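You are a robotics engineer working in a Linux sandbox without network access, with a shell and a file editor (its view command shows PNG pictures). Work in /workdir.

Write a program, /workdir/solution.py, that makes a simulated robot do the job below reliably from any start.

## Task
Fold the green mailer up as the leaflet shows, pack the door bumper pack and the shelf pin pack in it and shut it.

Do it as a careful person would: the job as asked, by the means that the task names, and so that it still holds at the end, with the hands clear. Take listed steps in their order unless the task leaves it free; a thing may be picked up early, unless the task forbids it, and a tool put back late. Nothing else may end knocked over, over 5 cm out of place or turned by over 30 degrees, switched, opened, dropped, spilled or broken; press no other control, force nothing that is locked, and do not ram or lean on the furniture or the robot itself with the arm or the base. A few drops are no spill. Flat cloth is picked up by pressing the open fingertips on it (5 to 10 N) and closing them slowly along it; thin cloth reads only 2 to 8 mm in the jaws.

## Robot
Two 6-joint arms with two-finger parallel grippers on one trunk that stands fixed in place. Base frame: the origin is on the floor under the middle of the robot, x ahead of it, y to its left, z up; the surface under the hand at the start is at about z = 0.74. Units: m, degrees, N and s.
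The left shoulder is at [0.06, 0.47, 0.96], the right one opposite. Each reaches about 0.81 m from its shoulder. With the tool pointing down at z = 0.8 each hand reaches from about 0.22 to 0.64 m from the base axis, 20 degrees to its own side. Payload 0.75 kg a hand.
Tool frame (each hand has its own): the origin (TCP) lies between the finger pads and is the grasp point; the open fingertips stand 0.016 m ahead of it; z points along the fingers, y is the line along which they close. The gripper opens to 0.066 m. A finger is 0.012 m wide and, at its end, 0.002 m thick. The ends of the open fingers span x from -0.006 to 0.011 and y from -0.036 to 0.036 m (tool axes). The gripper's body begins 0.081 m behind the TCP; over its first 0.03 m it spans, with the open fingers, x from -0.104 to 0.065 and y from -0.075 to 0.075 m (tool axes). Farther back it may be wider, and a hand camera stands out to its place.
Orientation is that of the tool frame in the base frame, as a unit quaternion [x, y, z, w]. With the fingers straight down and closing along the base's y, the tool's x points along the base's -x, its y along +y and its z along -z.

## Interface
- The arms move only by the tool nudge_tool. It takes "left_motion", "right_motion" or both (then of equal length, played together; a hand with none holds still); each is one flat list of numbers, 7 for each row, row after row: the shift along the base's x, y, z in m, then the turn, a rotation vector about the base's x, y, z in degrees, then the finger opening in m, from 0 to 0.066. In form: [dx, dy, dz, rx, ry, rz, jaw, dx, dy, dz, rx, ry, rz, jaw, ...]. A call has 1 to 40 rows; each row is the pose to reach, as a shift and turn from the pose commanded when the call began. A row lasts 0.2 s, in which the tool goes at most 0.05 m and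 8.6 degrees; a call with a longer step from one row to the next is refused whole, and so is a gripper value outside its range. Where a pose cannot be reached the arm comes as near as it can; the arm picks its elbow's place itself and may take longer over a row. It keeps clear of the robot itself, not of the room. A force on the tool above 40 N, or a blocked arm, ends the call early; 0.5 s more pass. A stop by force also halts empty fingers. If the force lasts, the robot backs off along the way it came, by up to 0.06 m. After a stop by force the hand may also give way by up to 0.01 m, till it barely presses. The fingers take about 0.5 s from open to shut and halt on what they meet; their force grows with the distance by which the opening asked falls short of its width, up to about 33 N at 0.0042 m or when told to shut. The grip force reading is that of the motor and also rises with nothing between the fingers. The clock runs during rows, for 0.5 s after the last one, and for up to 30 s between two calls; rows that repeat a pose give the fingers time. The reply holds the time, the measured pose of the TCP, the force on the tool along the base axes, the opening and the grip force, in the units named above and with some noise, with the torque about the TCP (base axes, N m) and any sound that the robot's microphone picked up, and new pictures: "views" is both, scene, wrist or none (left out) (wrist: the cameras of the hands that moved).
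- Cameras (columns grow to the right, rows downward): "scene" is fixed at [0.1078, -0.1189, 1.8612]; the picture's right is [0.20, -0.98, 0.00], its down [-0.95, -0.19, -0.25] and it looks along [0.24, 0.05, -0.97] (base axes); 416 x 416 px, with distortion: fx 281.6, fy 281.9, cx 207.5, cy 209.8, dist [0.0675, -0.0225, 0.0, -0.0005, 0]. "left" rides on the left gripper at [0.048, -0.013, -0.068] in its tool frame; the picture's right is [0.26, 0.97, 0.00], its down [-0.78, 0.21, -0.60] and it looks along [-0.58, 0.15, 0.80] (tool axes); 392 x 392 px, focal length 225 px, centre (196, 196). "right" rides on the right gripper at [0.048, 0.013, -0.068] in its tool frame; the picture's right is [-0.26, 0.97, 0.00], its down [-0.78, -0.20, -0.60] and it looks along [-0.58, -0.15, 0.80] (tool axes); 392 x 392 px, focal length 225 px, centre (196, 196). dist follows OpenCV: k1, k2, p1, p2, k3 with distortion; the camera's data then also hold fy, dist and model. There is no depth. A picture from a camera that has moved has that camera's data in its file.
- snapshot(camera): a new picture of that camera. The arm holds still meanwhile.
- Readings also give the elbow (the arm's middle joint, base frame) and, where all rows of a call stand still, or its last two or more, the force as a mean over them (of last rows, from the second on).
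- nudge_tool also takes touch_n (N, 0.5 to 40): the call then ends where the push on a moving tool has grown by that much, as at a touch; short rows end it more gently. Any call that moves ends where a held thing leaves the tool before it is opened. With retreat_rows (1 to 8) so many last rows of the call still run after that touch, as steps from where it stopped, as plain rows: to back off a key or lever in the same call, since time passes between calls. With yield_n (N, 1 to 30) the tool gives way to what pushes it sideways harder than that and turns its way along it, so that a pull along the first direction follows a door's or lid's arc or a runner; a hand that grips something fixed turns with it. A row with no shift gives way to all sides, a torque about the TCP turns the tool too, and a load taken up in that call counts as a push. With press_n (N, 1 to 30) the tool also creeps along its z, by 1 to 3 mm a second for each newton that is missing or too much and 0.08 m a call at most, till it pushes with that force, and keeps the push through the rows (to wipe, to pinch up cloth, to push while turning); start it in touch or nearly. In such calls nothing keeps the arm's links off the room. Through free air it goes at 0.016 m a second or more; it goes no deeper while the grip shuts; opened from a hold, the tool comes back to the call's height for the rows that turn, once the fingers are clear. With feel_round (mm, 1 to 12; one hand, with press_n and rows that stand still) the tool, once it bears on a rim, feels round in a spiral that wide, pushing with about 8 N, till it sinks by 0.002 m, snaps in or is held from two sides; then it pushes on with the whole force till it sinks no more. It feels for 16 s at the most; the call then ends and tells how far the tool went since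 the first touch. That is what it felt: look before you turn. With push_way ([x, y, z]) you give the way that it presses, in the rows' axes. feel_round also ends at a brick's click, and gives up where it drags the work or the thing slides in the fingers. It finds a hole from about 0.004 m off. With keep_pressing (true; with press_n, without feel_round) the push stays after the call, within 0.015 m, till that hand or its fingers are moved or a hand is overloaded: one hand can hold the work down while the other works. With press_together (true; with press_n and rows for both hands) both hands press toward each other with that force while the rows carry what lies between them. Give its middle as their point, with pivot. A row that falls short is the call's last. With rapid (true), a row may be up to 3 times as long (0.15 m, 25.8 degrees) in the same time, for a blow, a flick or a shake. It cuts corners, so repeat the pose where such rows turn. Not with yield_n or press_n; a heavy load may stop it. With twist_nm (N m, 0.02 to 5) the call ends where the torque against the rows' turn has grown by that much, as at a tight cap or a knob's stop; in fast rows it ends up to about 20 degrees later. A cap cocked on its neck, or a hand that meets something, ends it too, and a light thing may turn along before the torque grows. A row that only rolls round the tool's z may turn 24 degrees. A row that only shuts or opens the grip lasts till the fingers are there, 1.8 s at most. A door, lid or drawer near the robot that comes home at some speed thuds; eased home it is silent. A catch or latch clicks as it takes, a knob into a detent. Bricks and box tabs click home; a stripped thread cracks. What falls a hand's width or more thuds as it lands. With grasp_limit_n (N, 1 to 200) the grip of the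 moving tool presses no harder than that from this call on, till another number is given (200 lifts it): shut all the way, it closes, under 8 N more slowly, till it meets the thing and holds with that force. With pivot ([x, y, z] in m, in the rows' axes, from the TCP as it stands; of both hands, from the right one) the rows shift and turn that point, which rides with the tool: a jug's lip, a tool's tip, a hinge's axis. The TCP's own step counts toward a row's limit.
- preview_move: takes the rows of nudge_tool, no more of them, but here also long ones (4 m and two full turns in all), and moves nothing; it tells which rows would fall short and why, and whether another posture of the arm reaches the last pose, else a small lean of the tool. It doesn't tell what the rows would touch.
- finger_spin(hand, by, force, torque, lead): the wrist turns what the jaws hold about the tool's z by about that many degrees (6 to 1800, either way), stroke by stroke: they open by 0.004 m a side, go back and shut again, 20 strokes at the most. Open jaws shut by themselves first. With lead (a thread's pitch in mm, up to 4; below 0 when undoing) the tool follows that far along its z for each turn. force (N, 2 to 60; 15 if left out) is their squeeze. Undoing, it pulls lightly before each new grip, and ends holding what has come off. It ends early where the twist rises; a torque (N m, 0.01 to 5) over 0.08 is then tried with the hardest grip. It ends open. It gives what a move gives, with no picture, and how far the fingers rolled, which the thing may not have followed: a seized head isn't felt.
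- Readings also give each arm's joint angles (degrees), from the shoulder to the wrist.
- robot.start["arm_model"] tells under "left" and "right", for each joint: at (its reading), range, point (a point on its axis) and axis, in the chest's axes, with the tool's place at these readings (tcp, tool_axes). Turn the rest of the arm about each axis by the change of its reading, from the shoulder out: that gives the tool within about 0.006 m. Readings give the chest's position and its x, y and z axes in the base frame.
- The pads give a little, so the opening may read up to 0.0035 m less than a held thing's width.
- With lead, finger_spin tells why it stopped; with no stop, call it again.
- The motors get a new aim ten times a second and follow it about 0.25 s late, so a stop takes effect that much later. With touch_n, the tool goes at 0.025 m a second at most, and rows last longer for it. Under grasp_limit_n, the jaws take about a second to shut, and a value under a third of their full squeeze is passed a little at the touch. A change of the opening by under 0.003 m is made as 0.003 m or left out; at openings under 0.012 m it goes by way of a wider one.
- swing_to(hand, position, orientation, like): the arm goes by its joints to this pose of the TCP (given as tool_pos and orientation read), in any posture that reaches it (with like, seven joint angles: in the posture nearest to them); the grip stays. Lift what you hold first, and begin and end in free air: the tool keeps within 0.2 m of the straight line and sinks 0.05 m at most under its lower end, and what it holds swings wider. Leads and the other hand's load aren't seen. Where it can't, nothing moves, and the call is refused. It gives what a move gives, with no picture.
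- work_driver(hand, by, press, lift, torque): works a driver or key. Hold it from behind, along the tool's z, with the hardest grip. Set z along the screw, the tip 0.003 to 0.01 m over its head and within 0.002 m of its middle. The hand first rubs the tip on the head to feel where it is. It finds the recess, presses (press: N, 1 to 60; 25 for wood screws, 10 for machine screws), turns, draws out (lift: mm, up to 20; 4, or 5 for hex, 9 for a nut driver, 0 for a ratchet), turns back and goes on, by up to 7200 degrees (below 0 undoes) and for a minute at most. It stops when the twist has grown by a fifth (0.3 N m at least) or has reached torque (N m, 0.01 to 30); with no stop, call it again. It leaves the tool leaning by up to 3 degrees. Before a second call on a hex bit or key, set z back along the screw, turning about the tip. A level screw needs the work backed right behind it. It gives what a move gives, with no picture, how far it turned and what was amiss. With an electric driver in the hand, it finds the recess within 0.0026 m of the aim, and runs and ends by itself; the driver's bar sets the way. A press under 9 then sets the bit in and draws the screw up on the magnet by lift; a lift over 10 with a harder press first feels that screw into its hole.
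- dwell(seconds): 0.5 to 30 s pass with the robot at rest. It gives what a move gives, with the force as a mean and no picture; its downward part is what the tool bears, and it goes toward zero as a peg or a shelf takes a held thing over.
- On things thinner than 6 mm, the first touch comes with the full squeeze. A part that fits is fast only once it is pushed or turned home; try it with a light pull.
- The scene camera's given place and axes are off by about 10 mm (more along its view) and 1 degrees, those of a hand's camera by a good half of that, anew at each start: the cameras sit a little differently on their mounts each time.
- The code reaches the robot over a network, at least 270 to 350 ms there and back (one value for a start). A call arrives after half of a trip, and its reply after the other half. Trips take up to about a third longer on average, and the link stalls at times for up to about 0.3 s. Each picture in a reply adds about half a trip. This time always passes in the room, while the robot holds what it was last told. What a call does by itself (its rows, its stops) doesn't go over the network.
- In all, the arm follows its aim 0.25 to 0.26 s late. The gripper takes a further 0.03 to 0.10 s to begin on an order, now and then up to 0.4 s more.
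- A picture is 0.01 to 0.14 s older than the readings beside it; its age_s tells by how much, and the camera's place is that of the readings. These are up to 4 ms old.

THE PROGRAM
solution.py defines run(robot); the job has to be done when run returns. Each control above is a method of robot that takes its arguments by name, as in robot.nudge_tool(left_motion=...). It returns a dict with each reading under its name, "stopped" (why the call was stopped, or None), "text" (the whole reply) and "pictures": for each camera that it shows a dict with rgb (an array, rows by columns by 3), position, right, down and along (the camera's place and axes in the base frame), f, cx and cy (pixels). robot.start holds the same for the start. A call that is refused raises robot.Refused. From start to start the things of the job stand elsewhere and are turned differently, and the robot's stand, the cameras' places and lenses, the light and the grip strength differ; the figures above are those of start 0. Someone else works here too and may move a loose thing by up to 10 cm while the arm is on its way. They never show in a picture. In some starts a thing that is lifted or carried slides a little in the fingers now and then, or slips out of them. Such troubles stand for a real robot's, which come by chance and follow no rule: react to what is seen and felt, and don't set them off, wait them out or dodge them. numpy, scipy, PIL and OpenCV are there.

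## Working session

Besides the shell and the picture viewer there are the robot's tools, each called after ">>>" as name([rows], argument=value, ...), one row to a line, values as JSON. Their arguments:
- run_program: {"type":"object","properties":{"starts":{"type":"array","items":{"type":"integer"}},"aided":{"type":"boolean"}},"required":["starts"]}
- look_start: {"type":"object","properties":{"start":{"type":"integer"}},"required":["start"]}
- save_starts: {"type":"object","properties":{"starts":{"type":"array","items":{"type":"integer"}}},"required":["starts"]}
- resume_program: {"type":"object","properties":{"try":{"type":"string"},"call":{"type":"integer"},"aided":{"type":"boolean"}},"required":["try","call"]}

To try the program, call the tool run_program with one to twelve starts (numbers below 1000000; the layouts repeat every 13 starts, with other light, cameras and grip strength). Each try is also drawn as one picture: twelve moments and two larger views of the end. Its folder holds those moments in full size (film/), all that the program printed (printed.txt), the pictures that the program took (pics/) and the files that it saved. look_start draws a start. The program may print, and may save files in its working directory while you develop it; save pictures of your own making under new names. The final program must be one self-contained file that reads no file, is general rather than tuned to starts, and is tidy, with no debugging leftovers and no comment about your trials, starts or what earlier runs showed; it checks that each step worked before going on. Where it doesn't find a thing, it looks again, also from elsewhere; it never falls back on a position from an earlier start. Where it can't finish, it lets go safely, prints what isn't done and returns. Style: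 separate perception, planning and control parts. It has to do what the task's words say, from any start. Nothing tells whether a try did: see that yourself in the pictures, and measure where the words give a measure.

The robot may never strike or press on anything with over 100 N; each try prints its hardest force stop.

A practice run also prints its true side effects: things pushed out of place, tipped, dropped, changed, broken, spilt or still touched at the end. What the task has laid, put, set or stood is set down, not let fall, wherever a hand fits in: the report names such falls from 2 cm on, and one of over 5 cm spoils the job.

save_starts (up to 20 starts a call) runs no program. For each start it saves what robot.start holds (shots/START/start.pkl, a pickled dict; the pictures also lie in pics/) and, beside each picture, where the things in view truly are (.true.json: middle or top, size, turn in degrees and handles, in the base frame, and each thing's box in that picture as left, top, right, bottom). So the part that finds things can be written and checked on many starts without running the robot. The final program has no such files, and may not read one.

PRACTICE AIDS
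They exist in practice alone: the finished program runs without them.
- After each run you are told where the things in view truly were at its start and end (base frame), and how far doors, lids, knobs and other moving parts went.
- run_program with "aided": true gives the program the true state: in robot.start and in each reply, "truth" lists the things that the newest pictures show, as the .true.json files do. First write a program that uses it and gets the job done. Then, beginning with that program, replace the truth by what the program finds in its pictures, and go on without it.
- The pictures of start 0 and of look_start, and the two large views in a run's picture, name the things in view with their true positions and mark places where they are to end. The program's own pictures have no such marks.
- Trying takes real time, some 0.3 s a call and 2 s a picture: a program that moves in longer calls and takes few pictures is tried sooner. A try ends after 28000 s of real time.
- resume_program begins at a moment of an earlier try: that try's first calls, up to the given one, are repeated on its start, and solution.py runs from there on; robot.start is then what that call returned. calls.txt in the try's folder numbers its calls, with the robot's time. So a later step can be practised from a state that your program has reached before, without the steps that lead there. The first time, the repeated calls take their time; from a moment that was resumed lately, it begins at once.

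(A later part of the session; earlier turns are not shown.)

```bash
cd /workdir && cat src/f_ctl.py src/h_run.py; cat dev/h.py
```

```text
# ======================================================================= control

class Servo:
    """Aims one soft arm: learns its joints' friction, its sag and the offset of its command."""

    GIVE = np.radians([0.58, 0.225, 0.19, 0.68, 0.42, 3.0]) / 1000

    def __init__(self, hand, reply):
        self.hand, self.calibration = hand, Calibration(hand)
        self.model = np.r_[np.radians([0.17, 0.72, 0.43, 0.25, 0.2, 0.2]), np.ones(6), np.zeros(6)]
        self.doubt = np.diag(np.r_[np.radians([0.05, 0.15, 0.1, 0.08, 0.05, 0.05]), np.full(6, 0.2),
                                   np.zeros(6)] ** 2)
        self.jaw = OPEN
        self.read(reply)
        self.restart(self.q - weight_sag(hand, self.q))

    def read(self, reply):
        self.q = read_joints(reply, self.hand)
        self.force = np.array(reply[self.hand + '_wrist_force'])
        self.opening = 1000 * reply[self.hand + '_opening']

    def restart(self, commanded):
        """Starts afresh from the readings, with the commanded joint angles known only roughly."""
        self.aim, self.way, self.push = self.q, np.zeros(6), np.zeros(3)
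        self.command = forward(self.hand, commanded)
        self.model[12:] = self.doubt[12:] = self.doubt[:, 12:] = 0
        self.doubt[12:, 12:] = np.diag(np.r_[8, 8, 10, np.radians([1.5] * 3)] ** 2)

    def now(self):
        return self.calibration.tip(self.q)

    def aimed(self):
        return self.calibration.tip(self.aim)

    def miss(self):
        return self.now()[0] - self.aimed()[0]

    def _drift(self, q, way):
        """Linear map from the model to how far the joints come to rest off their command."""
        tcp, axes = forward(self.hand, q)
        slope = jacobian(self.hand, q, tcp)
        slope[3:] = axes.T @ slope[3:]
        return np.c_[-np.diag(way), np.diag(weight_sag(self.hand, q)), np.linalg.inv(slope)]

    def row(self, q, way, push):
        """The command that brings the joints to q, moving that way and pushing so."""
        tcp, axes = forward(self.hand, q)
        load = self.GIVE * (push @ jacobian(self.hand, q, tcp + TCP_TO_TIP * axes[:, 2])[:3])
        tcp, axes = forward(self.hand, q + load - self._drift(q, way)[:, :12] @ self.model[:12])
        return tcp - self.model[12:15], axes @ turn(-self.model[15:])

    def rows(self, path):
        """Commands for a path of (joints, jaw, push). Each joint's friction is made up for, but not while the hand
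        pushes on the spot: there the joints would creep on."""
        way, mark, last, rows = self.way, self.aim, self.aim, []
        for q, jaw, push in path:
            moves = np.abs(q - mark) > np.radians(0.04)
            way, mark = np.where(moves, np.sign(q - mark), way), np.where(moves, q, mark)
            if push.any() and np.abs(q - last).max() < 1e-5:
                way = np.zeros(6)
            rows.append((self.row(q, way, push), q, way, jaw, push))
            last = q
        return rows

    def learn(self, before):
        """Kalman update after a move through free air."""
        travel = np.abs(self.q - before)
        self.doubt[12:, 12:] += np.diag(np.r_[[1.0] * 3, np.radians([0.3] * 3)] ** 2) * min(travel.sum(), 1)
        slope = self._drift(self.q, self.way)
        noise = np.radians([0.11, 0.12, 0.15, 0.3, 0.15, 0.3]) + self.model[:6] * (travel < np.radians(0.08))
        gain = self.doubt @ slope.T @ np.linalg.inv(slope @ self.doubt @ slope.T + np.diag(noise ** 2))
        self.model = self.model + gain @ (self.q - self.aim)
        self.doubt = self.doubt - gain @ slope @ self.doubt
        self.aim = self.q


class Hands:
    """Moves both hands along ways of goals."""

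    def __init__(self, robot):
        self.robot, self.reply, self.clicks = robot, robot.start, 0
        self.servo = {hand: Servo(hand, robot.start) for hand in HANDS}

    def __getitem__(self, hand):
        return self.servo[hand]

    def path(self, hand, goals, step, by_joints):
        """Cuts a way into rows of (joints, jaw, push)."""
        servo = self.servo[hand]
        (tip, axes), q, jaw, push, path = servo.aimed(), servo.aim, servo.jaw, servo.push, []
        for goal in goals:
            end = tip if goal.tip is None else goal.tip
            end_axes = axes if goal.axes is None else goal.axes
            end_push = push if goal.push is None else np.asarray(goal.push, float)
            jaw = jaw if goal.jaw is None else goal.jaw
            end_q, spin = servo.calibration.joints_for(end, end_axes), turn_between(axes, end_axes)
            if end_q is None:
                raise Trouble('the %s hand cannot reach %s' % (hand, np.round(end)))
            swing = np.abs(end_q - q) @ [1, 1, 1, 0.5, 1, 0.5] if by_joints else np.linalg.norm(spin)
            count = max(1, int(np.ceil(max(np.linalg.norm(end - tip) / step, np.degrees(swing) / 5,
                                           np.linalg.norm(end_push - push) / 4) - 1e-6)))
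            for share in np.arange(1, count + 1) / count:
                between = q + share * (end_q - q) if by_joints else servo.calibration.joints_for(
                    tip + share * (end - tip), turn(share * spin) @ axes)
                if between is None:
                    raise Trouble('the %s hand cannot get to %s' % (hand, np.round(end)))
                path.append((between, jaw, push + share * (end_push - push)))
            tip, axes, q, push = end, end_axes, end_q, end_push
        return path

    def move(self, ways, step=5.0, free=False, by_joints=False, **options):
        """Plays the ways (hand: goals). Moves through free air end gently and are learnt from."""
        paths = {hand: self.path(hand, goals, step, by_joints) for hand, goals in ways.items()}
        before = {hand: self.servo[hand].q for hand in paths}
        for hand, path in paths.items():
            if free:
                start, (end, jaw, push) = path[-2][0] if len(path) > 1 else self.servo[hand].aim, path[-1]
                path[-1:] = [(end + share * (start - end), jaw, push) for share in (0.45, 0.15, 0)]
        self._follow(paths, options)
        for hand in paths if free else ():
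            self.servo[hand].learn(before[hand])
        return self.reply

    def reachable(self, hand, choices, above=0.0):
        """The first of the goals, or ways, that the hand reaches with some room to spare, also from so far above."""
        for choice in choices:
            postures = [self.servo[hand].calibration.joints_for(goal.tip + shift, goal.axes) for goal in np.ravel(choice)
                        for shift in (0, above * Z, 12 * unit((goal.tip - SHOULDER[hand]) * (1, 1, 0)))]
            if all(q is not None and shelf_gap(hand, q) > 22 for q in postures):
                return choice
        raise Trouble('the %s hand cannot reach %s' % (hand, np.round(np.ravel(choices[0])[0].tip)))

    def travel(self, goals):
        """By the joints, through free air, to one goal for each hand."""
        self.move({hand: [goal] for hand, goal in goals.items()}, 30, free=True, by_joints=True)

    def withdraw(self, hands, way=60 * Z, **options):
        """Stops pushing and backs off."""
        self.move({hand: [Goal(push=0 * Z), Goal(self.servo[hand].aimed()[0] + way)] for hand in hands}, 20,
                  free=True, **options)

    def approach(self, goals, above=100.0, gap=6.0):
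        """Comes down to just over the goals."""
        self.travel({hand: goal.shifted(above * Z) for hand, goal in goals.items()})
        for height, step in ((gap + 18, 25), (gap, 7)):
            self.move({hand: [goal.shifted(height * Z)] for hand, goal in goals.items()}, step, free=True)

    def press(self, goals, force, above=100.0):
        """Comes down on the goals and bears on them with that force."""
        self.approach(goals, above)
        self.move({hand: [goal, Goal(push=-force * Z)] for hand, goal in goals.items()}, 4)
        if max(abs(self.servo[hand].miss()[2]) for hand in goals) > 12:
            raise Trouble('a finger does not bear where it should')

    def back_off(self, hand, opening, grip):
        """After a mishap: stops pushing, sets the fingers, and leaves backward and upward as far as it reaches."""
        servo = self.servo[hand]
        tip, axes = servo.now()
        back = tip - axes[:, 2] * np.clip(TABLE + 200 - tip[2], 0, 70)
        for goal in (Goal(tip, axes, servo.jaw, 0 * Z), Goal(jaw=opening), Goal(back),
                     *(Goal(np.r_[back[:2], height]) for height in TABLE + np.array([110, 150, 190]) if height > back[2])):
            with suppress(Trouble):
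                self.move({hand: [goal, Goal(), Goal()]}, 15, free=goal.jaw is None, grasp_limit_n=grip)

    def insist(self, hand, times=2):
        """Where the card resists more or less than was reckoned, moves the aim on by what the hand falls short."""
        servo = self.servo[hand]
        goal = servo.aimed()[0]
        for _ in range(times):
            self.move({hand: [Goal(servo.aimed()[0] + 0.8 * (goal - servo.now()[0]))] + [Goal()] * 5})

    def dwell(self, seconds):
        self.reply = self.robot.dwell(seconds=seconds)
        for servo in self.servo.values():
            servo.read(self.reply)

    def view(self, hand):
        return View(self.robot.snapshot(camera=hand)['pictures'][hand], hand, self.servo[hand].q)

    def scene(self):
        return View(self.robot.snapshot(camera='scene')['pictures']['scene'])

    def calibrations(self):
        return {hand: servo.calibration for hand, servo in self.servo.items()}

    def _follow(self, paths, options, tries=3):
        """Plays the paths. A stop for which no moving hand's force is to blame slackens both hands: they take up
        their loads again and go on."""
        holds = {hand: (servo.aim, servo.jaw, servo.push) for hand, servo in self.servo.items()
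                 if hand not in paths and servo.push.any()}
        rows = {hand: self.servo[hand].rows(path) for hand, path in paths.items()}
        length = max(map(len, rows.values()))
        for first in range(0, length, 40):
            last = min(first + 40, length)
            why = self._play({hand: [part[min(i, len(part) - 1)] for i in range(first, last)]
                              for hand, part in rows.items()}, options if last == length else {})
            if why:
                break
        else:
            return
        stop = re.search(r'row (\d+) \((\w+) hand\)', why)
        if not (tries and stop and ('left the tool' in why or stop[2] in holds)):
            raise Trouble('a move was cut short: %s' % why)
        if holds:
            self._follow({hand: [(q, jaw, share * push) for share in (0.2, 0.4, 0.6, 0.8, 0.9)]
                          for hand, (q, jaw, push) in holds.items()}, {}, 0)
        done = max(first + int(stop[1]) - 2, 0)
        self._follow({hand: path[min(done, len(path) - 1):] for hand, path in paths.items()}, options, tries - 1)

    def _play(self, rows, options):
        """One call of the robot. Gives the reason if it ended early."""
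        motions = {}
        for hand, part in rows.items():
            tcp, axes = self.servo[hand].command
            motions[hand + '_motion'] = [float(value) for (end, end_axes), _, _, jaw, _ in part for value in np.r_[
                (end - tcp) / 1000, np.degrees(turn_between(axes, end_axes)), jaw / 1000]]
        try:
            self.reply = self.robot.nudge_tool(**motions, **options)
        except self.robot.Refused as refusal:
            raise Trouble('a move was refused: %s' % refusal)
        for hand, part in rows.items():
            servo = self.servo[hand]
            servo.command, servo.aim, servo.way, servo.jaw, servo.push = part[-1]
        self.clicks += self.reply.get('heard', '').count('click')
        why = self.reply['stopped'] or 'out of reach' * ('out of reach' in self.reply['text'])
        for hand, servo in self.servo.items():
            servo.read(self.reply)
            if self.reply['stopped']:
                servo.restart(servo.q)
            elif why and hand in rows:
                servo.restart(servo.q - weight_sag(hand, servo.q))
        return why
def run(robot):
    job = Job(robot)
    steps = job.steps()
    for number, (_, step) in enumerate(steps):
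        try:
            step()
        except Trouble as trouble:
            with suppress(Trouble):
                job.let_go()
            print('Stopped, as %s. Not done: %s.' % (trouble, '; '.join(name for name, _ in steps[number:])))
            return
    print('The mailer is folded, packed and shut.')

# ---- development harness
import pickle as _pk, builtins as _bi, traceback as _tb, base64 as _b64, zlib as _zl
np.set_printoptions(precision=1, suppress=True, linewidth=200)
TN = lambda n: n + ' wall' if n.split()[-1] in ('front', 'back', 'outer', 'inner') else n.replace('tuck', 'tuck flap').replace('top', 'wall top').replace('wing', 'lid wing')
AB = lambda n: ''.join(w[0] for w in n.split()) if ' ' in n else n
_out, _log, _T, _ck = [], [], {}, {}
def print(*a, **k): _out.append(' '.join(str(x) for x in a))
def _truth(r): return {t['name'].replace('green mailer ', ''): t for t in r.get('truth') or []}
def _fmt(m, names=CREASES):
    if m['left top'] > 60 and m['right top'] > 60 and getattr(_job, 'quiet', 0): names = [n for n in names if n.split()[-1] not in ('ear', 'outer', 'inner')]
    return '@%.0f %.0f %.1f ' % (m.x, m.y, m.yaw) + ' '.join(('%s=%.1f' if n.split()[-1] in ('top', 'inner', 'outer') and m[n] > 60 else '%s=%.0f') % (AB(n), m[n]) for n in names if abs(m[n]) > 1.5)
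class _Spy:
    def __init__(s, robot):
        s._r = robot; s.start = robot.start; s.Refused = robot.Refused; s.n = 0; s.dry = getattr(robot, 'dry', None) is True; s.fresh = {}
        _log.append(('start', {}, robot.start, 0)); _T.update(_truth(robot.start))
    def __getattr__(s, n):
        f = getattr(s._r, n)
        def g(**kw):
            if n != 'snapshot' and '_job' in globals() and not s.dry: _ck['c%d' % s.n] = _pk.dumps(_save(_job))
            r = f(**kw); s.n += 1; _log.append((n, kw, r, s.n)); T = _truth(r); _T.update(T); s.fresh.update(T)
            for w in ('click', 'thud', 'crack', 'tear', 'snap', 'crunch'):
                if n != 'snapshot' and w in r.get('text', ''): i = r['text'].index(w); print('   sound', s.n, r['text'][max(i - 25, 0):i + 30].replace('\n', ' ')); break
            return r
        return g
def _true_mailer(m, T):
    if 'green mailer' not in _T: return m
    t = _T['green mailer']; m = m.placed(1e3 * t['centre'][0], 1e3 * t['centre'][1], t['yaw']).folded({n: T[TN(n)]['now'] for n in CREASES if TN(n) in T})
    ks = [n for n in ('front', 'back', 'left outer', 'right outer') if TN(n) in T]
    if ks: m = m.placed(*least_squares(lambda p: np.r_[np.concatenate([m.placed(*p).frame(n).origin[:2] - 1e3 * np.array(T[TN(n)]['pivot'][:2]) for n in ks]), p[0] - m.x, p[1] - m.y, p[2] - m.yaw], [m.x, m.y, m.yaw]).x)
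    a, b = getattr(_job, 'gauge', ((0, 0, 0), (0, 0, 0))); p = about(Z, b[2] - a[2])[:2, :2] @ (m.x - a[0], m.y - a[1])
    return m.placed(p[0] + b[0], p[1] + b[1], m.yaw + b[2] - a[2])
def _note(s, tag, hand=None, cams=None):
    r = s.hands.robot
    if r.dry: return
    r.fresh = {}
    for c in cams or ([hand] if hand else ['scene']): r.snapshot(camera=c)
    m = _true_mailer(s.mailer, r.fresh) if _T else s.mailer; M = np.array([m.right, m.back, Z]); tilt = r.fresh.get('green mailer', {}).get('tilt')
    print(r.n, tag, _fmt(m, [n for n in CREASES if TN(n) in r.fresh]), 'TILT%d' % tilt if tilt else '', *([] if hand is None else ['| miss', M @ s.hands[hand].miss(), 'F', M @ s.hands[hand].force, 'op %.1f' % s.hands[hand].opening]))
Job.note = _note
_track = track; _looks = []
def track(views, cals, mailer, *a, **k):
    r = _job.hands.robot
    if r.dry: return mailer, 0.1
    _looks.append(dict(n=r.n, nv=len(views), m=(mailer.x, mailer.y, mailer.yaw, mailer.angles), a=a, k=k, cal={h: c.values for h, c in cals.items()}, q=[v.q for v in views]))
    if _T:
        t = _true_mailer(mailer, _T); _looks[-1]['true'] = (t.x, t.y, t.yaw, t.angles)
    if TRUE_EYES and _T:
        print(r.n, 'TRUE', _fmt(t)); return t, 0.1
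    m, d = _track(views, cals, mailer, *a, **k)
    if _T: print(r.n, 'S%d' % len(views), _fmt(m), '| mf%.2f' % d, 'e%.1f %.1f %.1f' % (m.x - t.x, m.y - t.y, m.yaw - t.yaw), ' '.join('%s%+.0f' % (AB(n), m[n] - t[n]) for n in CREASES if abs(m[n] - t[n]) > (1.5 if n in ('front', 'back') else 3.5)))
    else: print(r.n, 'S%d' % len(views), _fmt(m), '| mf%.2f' % d)
    return m, d
_find_pack = find_pack
def find_pack(name, views, cals, *a, **k):
    p = _find_pack(name, views, cals, *a, **k); t = _T.get(name)
    if t and len(views) < 3: print(_job.hands.robot.n, 'PACK', name[:5], 'true', np.round(1e3 * np.array(t['centre'])), t['yaw'], t.get('tilt'), 'seen', p and (np.round(p.foot[:2]), round(p.yaw)))
    return p
def _save(j):
    S = {h: {**j.hands[h].__dict__, 'calibration': j.hands[h].calibration.values} for h in HANDS}; m = j.mailer
    return dict(n=j.hands.robot.n, S=S, m=m and (m.x, m.y, m.yaw, m.angles), P={k: p and (*p.foot[:2], p.yaw, p.foot[2]) for k, p in j.packs.items()}, T=dict(_T), clicks=j.hands.clicks,
                X={k: v for k, v in j.__dict__.items() if k not in ('hands', 'mailer', 'packs', 'unhidden')})
def _load(j, c):
    for h in HANDS: j.hands[h].__dict__.update(c['S'][h]); j.hands[h].calibration = Calibration(h, c['S'][h]['calibration'])
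    j.mailer = c['m'] and Mailer(*c['m']); j.packs = {k: p and Pack(PACK_OF[k], *p) for k, p in c['P'].items()}; j.hands.clicks = c['clicks']; j.unhidden = c['U']; j.hands.robot.n = c['n']; _T.update(c['T']); j.__dict__.update(c['X'])
def run(robot):
    global _job
    spy = _Spy(robot); c = CHECKPOINT and _pk.loads(_zl.decompress(_b64.b64decode(CHECKPOINT)))
    if c and 'left_tool_pos' not in spy.start:
        spy.start = dict(spy.start)
        for h in HANDS: spy.start.update({h + '_joint angles': np.insert(np.degrees(c['S'][h]['q']), 2, 0), h + '_tool_pos': forward(h, c['S'][h]['q'])[0] / 1e3, h + '_wrist_force': [0, 0, 0], h + '_opening': 0})
    try:
        j = _job = Job(spy)
        if c: _load(j, c)
        if spy.dry: robot.attach(j)
        steps = j.steps(); i = FIRST
        for i, (name, step) in list(enumerate(steps))[FIRST:LAST + 1]:
            _ck[i] = _pk.dumps(_save(j)); print('== step', i, name, 'call', spy.n, 't %.0f' % j.hands.reply.get('time', 0))
            j.quiet = i > 8; step()
            if i == 0 and _T and not spy.dry: t = _true_mailer(j.mailer, _truth(spy.start)); j.gauge = (t.x, t.y, t.yaw), (j.mailer.x, j.mailer.y, j.mailer.yaw)
            if i == 0 and not spy.dry: print('cal', *[j.hands[h].calibration.values for h in HANDS], 'scatter', j.scatter, _fmt(j.mailer), [(p.foot[:2], round(p.yaw)) for p in j.packs.values() if p])
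        _ck[i + 1] = _pk.dumps(_save(j)); print('== end call', spy.n, 't %.0f' % j.hands.reply.get('time', 0))
    except BaseException:
        t = _tb.format_exc(); print(" < ".join(l.strip().split("line ")[-1] for l in t.splitlines() if l.strip().startswith("File"))[-300:], t.splitlines()[-1])
    finally:
        if not spy.dry:
            _ck['fingers'] = _job.unhidden; _pk.dump(_log, open('log.pkl', 'wb')); _pk.dump(_ck, open('ck.pkl', 'wb')); _pk.dump(_looks, open('looks.pkl', 'wb')); open('out.txt', 'w').write('\n'.join(_out) + '\n')
```

```bash
cd /workdir && cat src/d_see.py; cat dev/build.py; cat dev/dry.py; cat dev/dd.sh; cat dev/e27.py | head -60
```

```text
# ======================================================================= perception

def square(size):
    return np.ones((size, size), np.uint8)


class Camera:
    """A pinhole camera: its place, its axes (right, down, along) as columns, and its lens."""

    def __init__(self, place, axes, focal, centre):
        self.place, self.axes, self.focal, self.centre = place, axes, focal, centre

    def moved(self, pivot, rotation, shift):
        return Camera(pivot + rotation @ (self.place - pivot) + shift, rotation @ self.axes, self.focal, self.centre)

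    def pixels(self, points):
        """Picture coordinates, counted from the picture's corner."""
        local = (points - self.place) @ self.axes
        return local[..., :2] / np.maximum(local[..., 2:], 1.0) * self.focal + self.centre

    def on_level(self, pixels, height):
        rays = np.c_[(pixels - self.centre) / self.focal, np.ones(len(pixels))] @ self.axes.T
        return self.place + rays * (height - self.place[2]) / np.minimum(rays[:, 2:], -1e-3)

    def fill(self, canvas, points, colour):
        """Paints the convex figure that these points span; what is too near is cut off."""
        depth = (points - self.place) @ self.axes[:, 2] - 10
        if depth.min() < 0:
            near, far = depth < 0, depth >= 0
            share = depth[far, None] / (depth[far, None] - depth[near])
            cuts = points[far, None] + share[..., None] * (points[near] - points[far, None])
            points = np.r_[points[far], cuts.reshape(-1, 3)]
        if len(points) > 2:
            spots = self.pixels(points) * len(canvas) / (2 * self.centre[1]) - 0.5
            cv2.fillConvexPoly(canvas, cv2.convexHull(np.round(16 * spots).astype(np.int32)), colour, shift=4)


def card_share(rgb, greenness):
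    """How much of each pixel is card. `greenness` (0 on the table, 1 on card) is blind to shade but favours the
    brighter side of an edge, so along edges the share comes from the green excess of the pixels around."""
    red, green, blue = np.moveaxis(cv2.GaussianBlur(rgb.astype(np.float32), (0, 0), 0.5), 2, 0)
    excess, smooth = green - np.maximum(red, blue), cv2.GaussianBlur(greenness, (0, 0), 0.7)
    sure, bare = (smooth > 0.6).astype(np.float32), (smooth < 0.25).astype(np.float32)
    nearby = lambda image: cv2.GaussianBlur(image, (0, 0), 1.8)
    high, low = (nearby(excess * mask) / (nearby(mask) + 1e-6) for mask in (sure, bare))
    share = np.clip((excess - low) / np.maximum(high - low, 5), 0, 1)
    edge = (nearby(sure) > 0.02) & (nearby(bare) > 0.02)
    return np.maximum(np.clip((greenness - 0.2) / 0.6, 0, 1), share * edge).astype(np.float32)


class View:
    """A picture of a hand's camera, or of the scene camera, sorted into card, packs and the robot's own dark parts."""

    def __init__(self, picture, hand=None, q=None):
        self.hand, self.q = hand, q
        axes = Rotation.from_matrix(np.c_[picture['right'], picture['down'], picture['along']]).as_matrix()
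        self.as_read = Camera(1000 * np.array(picture['position']), axes, picture['f'],
                              np.array([picture['cx'], picture['cy']], float))
        red, green, blue = np.moveaxis(np.log(picture['rgb'].astype(np.float32) + 6), 2, 0)
        tint = green - np.maximum(red, blue)
        smooth, light = cv2.GaussianBlur(tint, (0, 0), 1.2), np.maximum(red, green)
        bright = light > np.percentile(light, 95) - 0.75
        card = np.percentile(np.r_[smooth[bright & (smooth > 0.15)], [0.25] * 200], 35)
        table = np.median(np.r_[smooth[bright & (smooth < 0.05)], [-0.07] * 200])
        pale = np.percentile(np.r_[light[smooth > 0.15], [np.percentile(light, 95) - 0.3] * 200], 85)
        self.card = card_share(picture['rgb'], (tint - table) / (card - table))
        warmth = cv2.GaussianBlur(np.minimum(red, green) - blue, (0, 0), 0.8)
        wood = np.median(np.r_[warmth[bright & (smooth < 0.05)], [0.2] * 200])
        self.packs = {'door bumper pack': (warmth < min(wood, 0.2) - 0.5) & (blue > green),
                      'shelf pin pack': (warmth > wood + 0.45) & (np.abs(red - green - 0.05 + table) < 0.2)}
        robot = ((light < pale - 0.3) & (smooth < 0.75 * card)).astype(np.uint8)
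        hidden = robot | np.any(list(self.packs.values()), 0)
        self.clear = 1 - cv2.dilate(cv2.morphologyEx(hidden, cv2.MORPH_OPEN, square(5)), square(7)).astype(np.float32)

    def camera(self, calibration):
        """The camera where it truly was."""
        (tcp, axes), (tip, true_axes) = forward(self.hand, self.q), calibration.tip(self.q)
        camera = self.as_read.moved(tcp, true_axes @ axes.T, tip - TCP_TO_TIP * true_axes[:, 2] - tcp)
        return camera.moved(camera.place, turn(true_axes @ calibration.tilt), true_axes @ calibration.mount)


def beside_fingers(views):
    """The part of a camera's picture that the open fingers leave free, from views of many places."""
    fingers = (np.mean([view.clear for view in views], 0) < 0.55).astype(np.uint8)
    return 1 - cv2.morphologyEx(fingers, cv2.MORPH_OPEN, square(9)).astype(np.float32)


def far_to_near(corners, normals, eye):
    """An order of the panels in which none hides a later one."""
    middles = np.array([points.mean(0) for points in corners])
    toward = normals * np.sign(((eye - middles) * normals).sum(1))[:, None]
    heights = [points @ toward.T - (middles * toward).sum(1) for points in corners]
    lowest, highest = np.array([h.min(0) for h in heights]), np.array([h.max(0) for h in heights])
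    hides, left, order = np.minimum(-lowest.T, highest), list(range(len(corners))), []
    while left:
        order.append(left.pop(int(np.maximum(hides[np.ix_(left, left)] - 1, 0).sum(1).argmin())))
    return order


def paint_mailer(canvas, camera, mailer):
    """Paints the mailer as the camera should see it: its faces white, its cut edges black."""
    names = [name for name in PANELS if not mailer.covered(name)]
    corners = [mailer.corners(name) for name in names]
    normals = np.array([mailer.pose(name)[0][:, 2] for name in names])
    for i in far_to_near(corners, normals, camera.place):
        name, points = names[i], corners[i]
        lift = normals[i] * np.sign((camera.place - points[0]) @ normals[i]) * CARD / 2
        camera.fill(canvas, np.r_[points + lift, points - lift], 255)
        if len(CUT_SIDES[name]):
            rim = points[CUT_SIDES[name]]
            facing = np.cross(rim[:, 1] - rim[:, 0], normals[i])
            facing *= np.sign(((rim[:, 0] - points.mean(0)) * facing).sum(1))[:, None]
            for side in rim[((camera.place - rim[:, 0]) * facing).sum(1) > 0]:
                camera.fill(canvas, np.r_[side + lift, side - lift], 0)
            camera.fill(canvas, points + lift, 255)
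        for slot, hand in SLOTS if name == 'base' else ():
            if not mailer.locked(hand):
                camera.fill(canvas, slot @ mailer.pose(name)[0].T + mailer.pose(name)[1] + lift, 0)


class Match:
    """Compares what was seen in some pictures with paintings of a model."""

    def __init__(self, seen, weights, paint):
        self.seen, self.weights, self.paint = seen, weights, paint
        self.shrunk = {}

    def gap(self, model, shrink, blur):
        """Blurred difference between painting and pictures, at a `shrink`th of their size."""
        size = len(self.seen[0]) // shrink
        small = lambda image: cv2.resize(image, (size, size), interpolation=cv2.INTER_AREA)
        if shrink not in self.shrunk:
            self.shrunk[shrink] = [(small(s * w), small(w)) for s, w in zip(self.seen, self.weights)]
        gaps = []
        for i, (seen, weight) in enumerate(self.shrunk[shrink]):
            canvas = np.zeros((3 * size, 3 * size), np.uint8)
            self.paint(canvas, i, model)
            gaps.append(cv2.GaussianBlur(small(canvas) * weight / 255 - seen, (0, 0), blur).ravel())
        return np.concatenate(gaps) * shrink

    def cost(self, model, shrink=2):
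        """About how many pixels differ."""
        return shrink * float(np.abs(self.gap(model, shrink, 0.8)).sum())

    def refine(self, build, values, steps, spread, stages=((4, 2.0), (2, 1.5), (2, 0.8), (1, 1.0))):
        """Gauss-Newton from coarse to fine, on the numbers from which `build` makes the model. `steps` move an edge
        by a pixel or so; `spread` is how far each number may lie from its first value. Gives the model and how much
        the pictures tell about the numbers."""
        first, values, prior = np.array(values, float), np.array(values, float), np.diag(np.asarray(spread) ** -2.0)
        for shrink, blur in stages:
            gap_at, reach = lambda v: self.gap(build(v), shrink, blur), np.asarray(steps) * shrink * blur
            slopes = np.array([(gap_at(values + e) - gap_at(values - e)) / np.float32(2 * e.sum()) for e in np.diag(reach)])
            told, gap = slopes @ slopes.T / 4, gap_at(values)
            for _ in range(6):
                change = -np.linalg.solve(told + prior, slopes @ gap / 4 + prior @ (values - first))
                change /= max(1, np.abs(change / reach).max() / 2.5)
                trial = gap_at(values + change)
                if trial @ trial > gap @ gap:
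                    break
                values, gap = values + change, trial
                if np.abs(change / reach).max() < 0.05:
                    break
        return build(values), told


def card_match(views, paint):
    return Match([view.card for view in views], [view.clear for view in views], paint)


def mailer_match(views, calibrations):
    cameras = [view.camera(calibrations[view.hand]) for view in views]
    return card_match(views, lambda canvas, i, mailer: paint_mailer(canvas, cameras[i], mailer))


def find_blank(views, calibrations):
    """Rough place of the flat blank: slides and turns its outline over a plan of the table."""
    cell, corner, size = 6.0, np.array([-100.0, -600.0]), 200
    grid = np.dstack([*(corner[:, None, None] + cell * np.mgrid[:size, :size]), np.full((size, size), TABLE)])
    votes, count = np.zeros((size, size), np.float32), 0.5
    for view in views:
        camera = view.camera(calibrations[view.hand])
        spots = camera.pixels(grid).astype(np.float32)
        clear = cv2.remap(view.clear, spots, None, cv2.INTER_LINEAR)
        votes, count = votes + clear * (2 * cv2.remap(view.card, spots, None, cv2.INTER_LINEAR) - 1), count + clear
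    best = []
    for yaw in range(-180, 180, 4):
        stencil, flat = np.zeros((111, 111), np.float32), Mailer(0, 0, yaw)
        for name in PANELS:
            cv2.fillConvexPoly(stencil, np.round(flat.corners(name)[:, 1::-1] / cell + 55).astype(np.int32), 1)
        score = cv2.filter2D(votes / count, -1, stencil, borderType=cv2.BORDER_CONSTANT) / stencil.sum()
        best.append((score.max(), *(corner + cell * np.array(np.unravel_index(score.argmax(), score.shape))), yaw))
    return Mailer(*max(best)[1:]) if max(best)[0] > 0.35 else None


def shapes(part):
    """The ways in which a part of the mailer may stand, each as the angles of its creases."""
    hand, kind = part.split()[0], part.split()[-1]
    if kind == 'side':
        raised = [(outer, outer / 3) for outer in range(0, 91, 10)]
        return [side_angles(hand, *pair) for pair in [*raised, *product(range(30, 81, 10), (75, 95, 115)), (90, 180)]]
    spans = {'back': {'back': range(0, 101, 10), 'lid': range(-45, 16, 15)},
             'lid': {'lid': range(-45, 91, 9), 'tuck': range(0, 106, 15)},
             'ear': {part: range(-40, 121, 10)}}.get(kind, {part: range(0, 111, 10)})
    return [dict(zip(spans, angles)) for angles in product(*spans.values())]


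def track(views, calibrations, mailer, choices=(), drift=15.0):
    """Fits the mailer's place and its bent creases to the views. Each of the `choices` lists shapes of one part, of
    which the best is taken first. Gives the mailer and the share of the card in view that it does not explain."""
    match = mailer_match(views, calibrations)
    loose = {name for choice in choices for name in choice[0] if not name.endswith(('top', 'inner'))}
    for stages in (((8, 2.0), (4, 2.0))[drift < 8:], ((4, 1.5), (4, 0.8)), ((4, 0.8), (2, 1.0), (1, 1.0))):
        for choice in choices:
            mailer = min([mailer] + [mailer.folded(angles) for angles in choice], key=match.cost)
        names = [name for name in CREASES if (name in loose or mailer[name]) and not mailer.fixed(name)]
        names = names if stages[-1][1] < 2 else []
        mailer, _ = match.refine(
            lambda v, rest=mailer: rest.placed(*v[:3]).folded(dict(zip(names, v[3:]))),
            [*mailer.place, *(mailer[name] for name in names)],
            [1, 1, 0.4, *(0.4 if name in ('back', 'lid') else 1 for name in names)],
            [drift, drift, drift / 2, *(20 if name in loose else 4 for name in names)], stages)
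    return mailer, match.cost(mailer) / (1 + sum((view.card * view.clear).sum() for view in views))


def search(views, calibrations, mailer):
    """Rough place of a mailer that has been pushed away."""
    match, shifts = mailer_match(views, calibrations), range(-120, 121, 30)
    return min((mailer.placed(*(mailer.place + change)) for change in product(shifts, shifts, range(-40, 41, 20))),
               key=lambda guess: match.cost(guess, 8))


def pack_blobs(name, view):
    """Outlines of the patches that have the colour of that pack, the largest first."""
    mask = cv2.morphologyEx(view.packs[name].astype(np.uint8), cv2.MORPH_CLOSE, square(5))
    blobs = cv2.findContours(cv2.morphologyEx(mask, cv2.MORPH_OPEN, square(3)), cv2.RETR_EXTERNAL, cv2.CHAIN_APPROX_SIMPLE)[0]
    return sorted(map(cv2.convexHull, blobs), key=cv2.contourArea, reverse=True)


def glimpse(name, views):
    """Rough place on the table of as much of the pack as one of the views shows; None if none does."""
    for view in views:
        for blob in pack_blobs(name, view):
            outline = view.as_read.on_level(blob[:, 0] + 0.5, TABLE + 12)[:, :2].astype(np.float32)
            x, y = cv2.minAreaRect(outline)[0]
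            if 300 < cv2.contourArea(outline) < 16000 and 160 < x < 720 and abs(y) < 680:
                return np.array([x, y, TABLE])
    return None


def find_pack(name, views, calibrations, floor=TABLE):
    """The pack of that name as it lies on a level, from the views that show it best; None if none does."""
    found, (length, width, height) = [], Pack.SIZES[name]
    for view in views:
        for blob in pack_blobs(name, view)[:1]:
            camera = view.camera(calibrations[view.hand])
            outline = camera.on_level(blob[:, 0] + 0.5, floor + height * 0.7)[:, :2].astype(np.float32)
            share = cv2.contourArea(outline) / (length * width)
            if 0.45 < share < 2.4 and cv2.contourArea(blob) > 150:
                seen = cv2.fillConvexPoly(np.zeros_like(view.card), blob, 1)
                found.append((cv2.contourArea(blob) * min(share, 1) ** 3, cv2.minAreaRect(outline)[0], camera, seen,
                              np.maximum(view.clear, cv2.dilate(seen, square(9)))))
    if not found:
        return None
    _, middles, cameras, seen, weights = zip(*sorted(found, key=lambda item: -item[0])[:2])
    match = Match(seen, weights, lambda canvas, i, pack: cameras[i].fill(canvas, pack.corners(), 255))
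    build = lambda values: Pack(name, *values, floor)
    start = min(((*middles[0], yaw) for yaw in range(0, 180, 12)), key=lambda values: match.cost(build(values)))
    return match.refine(build, start, [1, 1, 2], [30, 30, 30])[0]


class Sighting:
    """The camera's pose against the flat blank in one view, and how well that view fixes it."""

    def __init__(self, view, calibration, mailer, rough):
        self.view, self.mailer, start = view, mailer, view.camera(calibration)
        green = np.argwhere(view.card * view.clear > 0.5)[::20, ::-1]
        self.pivot = np.median(start.on_level(np.r_[green, [start.centre]], TABLE), axis=0)
        placed = lambda values: start.moved(self.pivot, about(values[:3], 1), values[3:])
        match = card_match([view], lambda canvas, _, camera: paint_mailer(canvas, camera, mailer))
        stages = ((8, 2.0), (8, 1.0), (4, 1.5), (4, 0.8), (2, 1.0)) if rough else ((2, 1.0), (1, 1.0), (1, 0.8))
        self.camera, told = match.refine(placed, np.zeros(6), [1.2, 1.2, 0.5, 1, 1, 2.5], [3, 3, 6, 30, 30, 12], stages)
        doubt = np.linalg.inv(told + 1e-4 * np.eye(6)) + np.diag([0.08, 0.08, 0.05, 0.3, 0.3, 0.3]) ** 2
        self.scale = np.linalg.cholesky(np.linalg.inv(doubt)).T

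    def miss(self, calibration, mailer):
        """How far off this view is, in units of its doubt, with the arm so and the blank there."""
        camera = self.view.camera(calibration).moved(
            mailer.at(), about(Z, self.mailer.yaw - mailer.yaw), self.mailer.at() - mailer.at())
        spin = turn_between(self.camera.axes, camera.axes)
        shift = camera.place - self.camera.moved(self.pivot, turn(spin), 0).place
        return self.scale @ np.r_[np.degrees(spin), shift]


def calibrate(views, mailer):
    """Finds the errors of both arms and cameras, and the flat blank's place, from many views of it. Also gives how
    far each view disagrees, in units of its doubt."""
    spread = np.array([0.7, 0.5, 0.7, 2, 2, 2, 4, 4, 3, 4, 4, 9, 0.5, 0.5, 0.5])
    values = np.r_[np.zeros(30), mailer.place]
    unpack = lambda v: ({hand: Calibration(hand, v[15 * i:15 * i + 15]) for i, hand in enumerate(HANDS)},
                        Mailer(*v[30:]))
    for rough in (True, False):
        calibrations, mailer = unpack(values)
        sightings = [Sighting(view, calibrations[view.hand], mailer, rough) for view in views]

        def misses(v):
            arms, blank_now = unpack(v)
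            return np.concatenate([s.miss(arms[s.view.hand], blank_now) for s in sightings] + [v[:30] / np.tile(spread, 2)])
        for loss in ('soft_l1', 'cauchy'):
            values = least_squares(misses, values, loss=loss, f_scale=2.0, max_nfev=25).x
    return (*unpack(values), np.linalg.norm(misses(values)[:-30].reshape(-1, 6), axis=1))


# build.py FIRST LAST [run folder with checkpoint] [true] [x=extra.py]
import sys,glob,pickle,zlib,base64
a=sys.argv[1:]; first,last=int(a[0]),int(a[1]); run=next((x for x in a[2:] if x[0].isdigit()),None); ck=None
if run:
    run=glob.glob('/workdir/runs/%s*'%run)[0]; CK=pickle.load(open(run+'/ck.pkl','rb')); raw=pickle.dumps({**pickle.loads(CK[next((x for x in a[2:] if x[0]=='c' and x[1:].isdigit()),first)]),'U':CK['fingers']}); ck=base64.b64encode(zlib.compress(raw)).decode(); print('resume',run.split('/')[-1],'call',pickle.loads(raw)['n'])
src=''.join(open(f).read() for f in sorted(glob.glob('/workdir/src/[a-g]_*.py')))
ex=''.join(open(x[2:]).read() for x in a if x.startswith('x='))
open('/workdir/solution.py','w').write(src+'\nFIRST, LAST, TRUE_EYES, CHECKPOINT = %r\n'%((first,last,'true' in a,ck),)+open('/workdir/dev/h.py').read()+ex)
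# dry run: a robot with play that checks the rows and the clearances; eyes return what is expected
import sys,pickle,numpy as np
from scipy.spatial import cKDTree
from scipy.spatial.transform import Rotation as Rot
g={}; exec(compile(open('/workdir/solution.py').read(),'solution.py','exec'),g)
c={}; exec(open('/workdir/dev/chk.py').read(),c); H=('left','right'); N=int(sys.argv[1]) if len(sys.argv)>1 else 4
QUIET='q=1' in sys.argv; SK={}; LF=[(617,-207,570,-610),(521,-170,603,-570),(600,-70,555,-475),(529,-269,624,-681),(618,-60,555,-310),(608,-115,570,-535),(545,-150,525,-570),(430,-298,562,-673),(575,-345,620,-750),(645,-330,570,-730),(662,-90,668,-500),(640,-230,590,-630),(491,-233,557,-620)]
def skin(h,jaw):
    k=(h,round(jaw/4)*4)
    if k not in SK:
        out,names=[],[]
        for n,b in c['hand_parts'](h,k[1]).items():
            m=7 if n in('rail','body','d405','fing+','fing-') else 3; t=np.linspace(0,1,m); e=sum((x.ravel()%1==0)*1 for x in np.meshgrid(t,t,t)); P=c['_samp'](b,m)[e>=2]; out.append(P); names+=[n.strip('+-')]*len(P)
        SK[k]=np.vstack(out),np.array(names)
    return SK[k]
class Fake:
    class Refused(Exception): pass
    dry=True
    def __init__(s,n):
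        s.start=pickle.load(open(f'/workdir/shots/{n}/start.pkl','rb')); s.r=dict(s.start); s.n=0
    def attach(s,j):
        s.goal={}; pl=j.hands._play
        def play(rows,o): s.rows=rows; return pl(rows,o)
        j.hands._play=play
        s.j=j; s.q={h:j.hands[h].q for h in H}; s.p={}; s.R={}; s.jaw={h:j.hands[h].jaw for h in H}
        for h in H: s.p[h],s.R[h]=j.hands[h].command; s.put(h)
        s.off={h:j.hands[h].model[12:].copy() for h in H}
    def put(s,h):
        q=s.q[h]; p,R=g['forward'](h,q); s.r[h+'_tool_pos']=list(p/1e3); s.r[h+'_joint angles']=list(np.insert(np.degrees(q),2,0)); s.r[h+'_opening']=s.jaw[h]/1e3
    def check(s,W):
        P={}; m=s.j.mailer; m=getattr(s.j,'shape',None) or m
        def w(k,d,lim):
            if d<lim: W[k]=min(W.get(k,99),d)
        for h in H:
            tip,R=s.j.hands[h].calibration.tip(s.goal[h]); S,nm=skin(h,s.jaw[h]); A=P[h]=S@R.T+tip; hi=~np.isin(nm,['tip','fing'])
            w(h[0]+'/table',A[hi,2].min()-740,10); w(h[0]+'/PLATE',np.hypot(np.maximum(A[:,0]-160,0),np.maximum(A[:,2]-830,0)).min(),24)
            hh=A[:,2]-740; yy=A[:,1]-.15*hh; z=(yy<-40)&(hh<275)
            if z.any(): w(h[0]+'/HULL',(np.interp(yy,[-673,-298,-233,-170,-150,-60],[530,430,485,521,545,612])+.57*hh-A[:,0])[z].min(),12)
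            a,b=np.array(LF[N],float).reshape(2,2); e=(b-a)/np.linalg.norm(b-a); nn=np.array([-e[1],e[0]]); t=(A[:,:2]-a)@e; d=((A[:,:2]-a)@nn-.58*hh)*.865
            w(h[0]+'/LEAFLET',np.sqrt(np.maximum(-t,0)**2+np.maximum(t-410,0)**2+np.minimum(d,0)**2+np.maximum(hh-265,0)**2).min(),25)
            w(h[0]+'/elbow',np.degrees(s.q[h][2]),30); w(h[0]+'/elbow5',np.degrees(s.q[h][4]),19); w(h[0]+'/elbowHI',np.degrees(g['JOINT_HIGH']-s.q[h]).min(),7); w(h[0]+'/roll',180-np.degrees(np.abs(s.q[h][[3,5]]).max()),20)
            if getattr(s,'held',0)==h:
                L,Wd,Ht=g['Pack'].SIZES[g['PACK_OF'][h]]; K=np.array([(x,y,z) for x in np.linspace(-L/2,L/2,7) for y in (-Wd/2,0,Wd/2) for z in (-5,13)]); xa=g['unit'](R[:,0]*(1,1,0)); K=tip+K[:,:1]*xa+K[:,1:2]*R[:,1]+K[:,2:]*g['Z']
                for n in g['PANELS']:
                    if n!='base': w('PACK/'+g['AB'](n),c['pdist'](m,n,K).min(),12)
            if m is not None and A[:,2].min()<1010 and not QUIET:
                for n in g['PANELS']:
                    if n=='base' or m.corners(n)[:,2].max()<748: continue
                    d=c['pdist'](m,n,A); i=np.where(hi,d-6,d).argmin(); w('%s.%s/%s'%(h[0],nm[i],g['AB'](n)),d[i],10 if hi[i] else 3)
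        w('HANDS',cKDTree(P['left']).query(P['right'],distance_upper_bound=60)[0].min(),30)
    def nudge_tool(s,**kw):
        s.r=dict(s.r); s.n+=1; D=np.radians([.17,.72,.43,.25,.2,.2]); M={h:np.array(kw[h+'_motion']).reshape(-1,7) for h in H if h+'_motion' in kw}; W={}; end={}
        for h,m in M.items():
            mm=np.r_[np.zeros((1,7)),m]; dd=np.linalg.norm(np.diff(mm[:,:3],axis=0),axis=1).max(); assert dd<=.05,dd; assert 0<=m[:,6].min() and m[:,6].max()<=.066,m[:,6]
            rr=Rot.from_rotvec(mm[:,3:6],degrees=True); a=np.degrees((rr[1:]*rr[:-1].inv()).magnitude()).max(); assert a<=8.6,a
        for i in range(len(m)):
            for h,m in M.items():
                p=s.p[h]+1e3*m[i,:3]; R=Rot.from_rotvec(m[i,3:6],degrees=True).as_matrix()@s.R[h]; end[h]=p,R
                q=g['inverse'](h,p+s.off[h][:3],R@g['turn'](s.off[h][3:]),s.q[h]); q=q+g['weight_sag'](h,q); sv=s.j.hands[h]
                s.q[h]=np.clip(s.q[h],q-D,q+D); s.jaw[h]=1e3*m[i,6]
                if s.rows[h][i][4].any(): s.q[h]=s.rows[h][i][1]
            for h in H: s.goal[h]=s.rows[h][i][1] if h in M else s.j.hands[h].aim
            if i%2==0 or i==len(m)-1: s.check(W)
        for h in M:
            s.p[h],s.R[h]=end[h]; s.put(h)
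            if s.jaw[h]==0: s.r[h+'_opening']=.0083 if any(f.name in ('squeeze','seat') for f in __import__('traceback').extract_stack()) else .0018
            if s.jaw[h]==0 and kw.get('grasp_limit_n',200)==12: s.held=h
            if s.jaw[h]>0 and getattr(s,'held',0)==h: s.held=None
            if getattr(s,'held',0)==h: s.r[h+'_opening']=(44 if h=='left' else 49)/1e3
        if QUIET: W={k:v for k,v in W.items() if '.' not in k}
        if W and set(W)!=getattr(s,'W',0):
            s.W=set(W)
            import traceback; fr=[f for f in traceback.extract_stack() if f.filename=='solution.py' and (hasattr(g['Job'],f.name) or f.name=='_exp')]
            g['print']('  ',s.n,'>'.join(f.name for f in fr if f.name!='achieve'),fr[-1].line[:50] if fr[-1].line and not QUIET else '','::',' '.join('%s %.0f'%kv for kv in W.items()))
        s.r['time']+=.2*len(m)+.9; s.r['text']=''; s.r['stopped']=None; s.r['heard']='click, click' if any(f.name=='seat' for f in __import__('traceback').extract_stack()) and 'grasp_limit_n' not in kw else ''
        return s.r
    def snapshot(s,camera): return s.start
    def dwell(s,seconds): s.r['time']+=seconds; return s.r
f=Fake(N); T={t['name']:t for t in __import__('json').load(open(f'/workdir/shots/{N}/pics/000_scene.true.json'))} if 0 else None
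class V:
    def __init__(s,p,h=None,q=None): s.hand=h; s.clear=1
g['View']=V; g['beside_fingers']=lambda v:1
o=dict(a.split('=') for a in sys.argv[2:] if '=' in a); OFF=np.array(eval(o.get('off','0,0,0')),float)
g['find_blank']=lambda *a:g['Mailer'](*c['TP'][N])
g['calibrate']=lambda v,m:({h:g['Calibration'](h) for h in H},m,np.zeros(14))
import json
T={t['name']:t for k in ('scene','left','right') for t in (lambda d:d if isinstance(d,list) else d.get('things',[]))(json.load(open(f'/workdir/shots/{N}/pics/000_{k}.true.json')))}
PK={n:g['Pack'](n,1e3*T[n]['centre'][0],1e3*T[n]['centre'][1],T[n]['yaw']) for n in g['PACK_OF'].values()}
g['find_pack']=lambda name,*a,**k:PK[name]
pd=g['Job'].put_down
def put_down(s,hand,goal,play):
    pd(s,hand,goal,play); n=g['PACK_OF'][hand]; x=goal.axes[:,0]; PK[n]=g['Pack'](n,*goal.tip[:2],np.degrees(np.arctan2(x[1],x[0])))
g['Job'].put_down=put_down
def fake_track(views,cals,m,choices=(),drift=15):
    if len(views)==1: return m.folded({n:20 for ch in choices for n in ch[0]}),.1
    for P in (g['WALL_PLACE'],g['LID_PLACE'],g['BOX_PLACE'],g['PACKING_PLACE']):
        if m.off(P)<1e-6: m=m.placed(*(P+OFF))
    return m,.1
g['track']=fake_track
g['run'](f); print('\n'.join(l[-420:] if 'File' in l else l[:int(o.get('w',210))] for l in g['_out'] if not (QUIET and l.startswith('==')))); print('dry',f.n,'calls',round(f.r['time']),'s')
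# dd.sh "N off=.." ... : quiet dry runs, two at a time
cd /workdir; i=0; for a in "$@"; do i=$((i+1)); (echo "# $a"; python3 dev/dry.py $a q=1) > /tmp/dd_$i.txt 2>&1 & [ $((i%2)) = 0 ] && wait; done; wait; for k in $(seq $i); do grep -v 'HULL[^/]*$' /tmp/dd_$k.txt | uniq; done

def _st(s, tag, h):
    r = s.hands.robot
    if r.dry: return
    hr = s.hands.reply; r.fresh = {}; r.snapshot(camera=h); r.snapshot(camera=OTHER[h]); T = r.fresh; m = s.mailer; M = np.array([m.right, m.back, Z])
    print(r.n, tag, [T.get(TN(h + ' ' + n), {}).get('now') for n in ('outer', 'top', 'inner')], 'tilt', T.get('green mailer', {}).get('tilt'), 'tip', M @ (s.hands[h].now()[0] - m.at()), 'F', M @ s.hands[h].force, 'op %.1f' % s.hands[h].opening, 'grip', hr[h + '_grip_force'], hr.get('heard', ''))
def _exp(s):
    hands, h, m = s.hands, 'right', s.mailer
    out = SIDE[h] * m.right; lean = lambda a: straddle(m, h, 90, 180, 40, -a, 8).axes
    hands.move({h: [Goal(push=-34 * Z)] + [Goal()] * 3}); _st(s, 'push', h)
    for a in (-5, 5) * 5:
        if hands.clicks > 1: return
        hands.move({h: [Goal(np.r_[hands[h].aimed()[0][:2], hands[h].now()[0][2]], lean(a * k)) for k in np.linspace(-0.8, 1, 8)] + [Goal()] * 2}); _st(s, 'lean %d' % a, h)
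Job.steps = lambda s: [('x', lambda: _exp(s))] * 20
```

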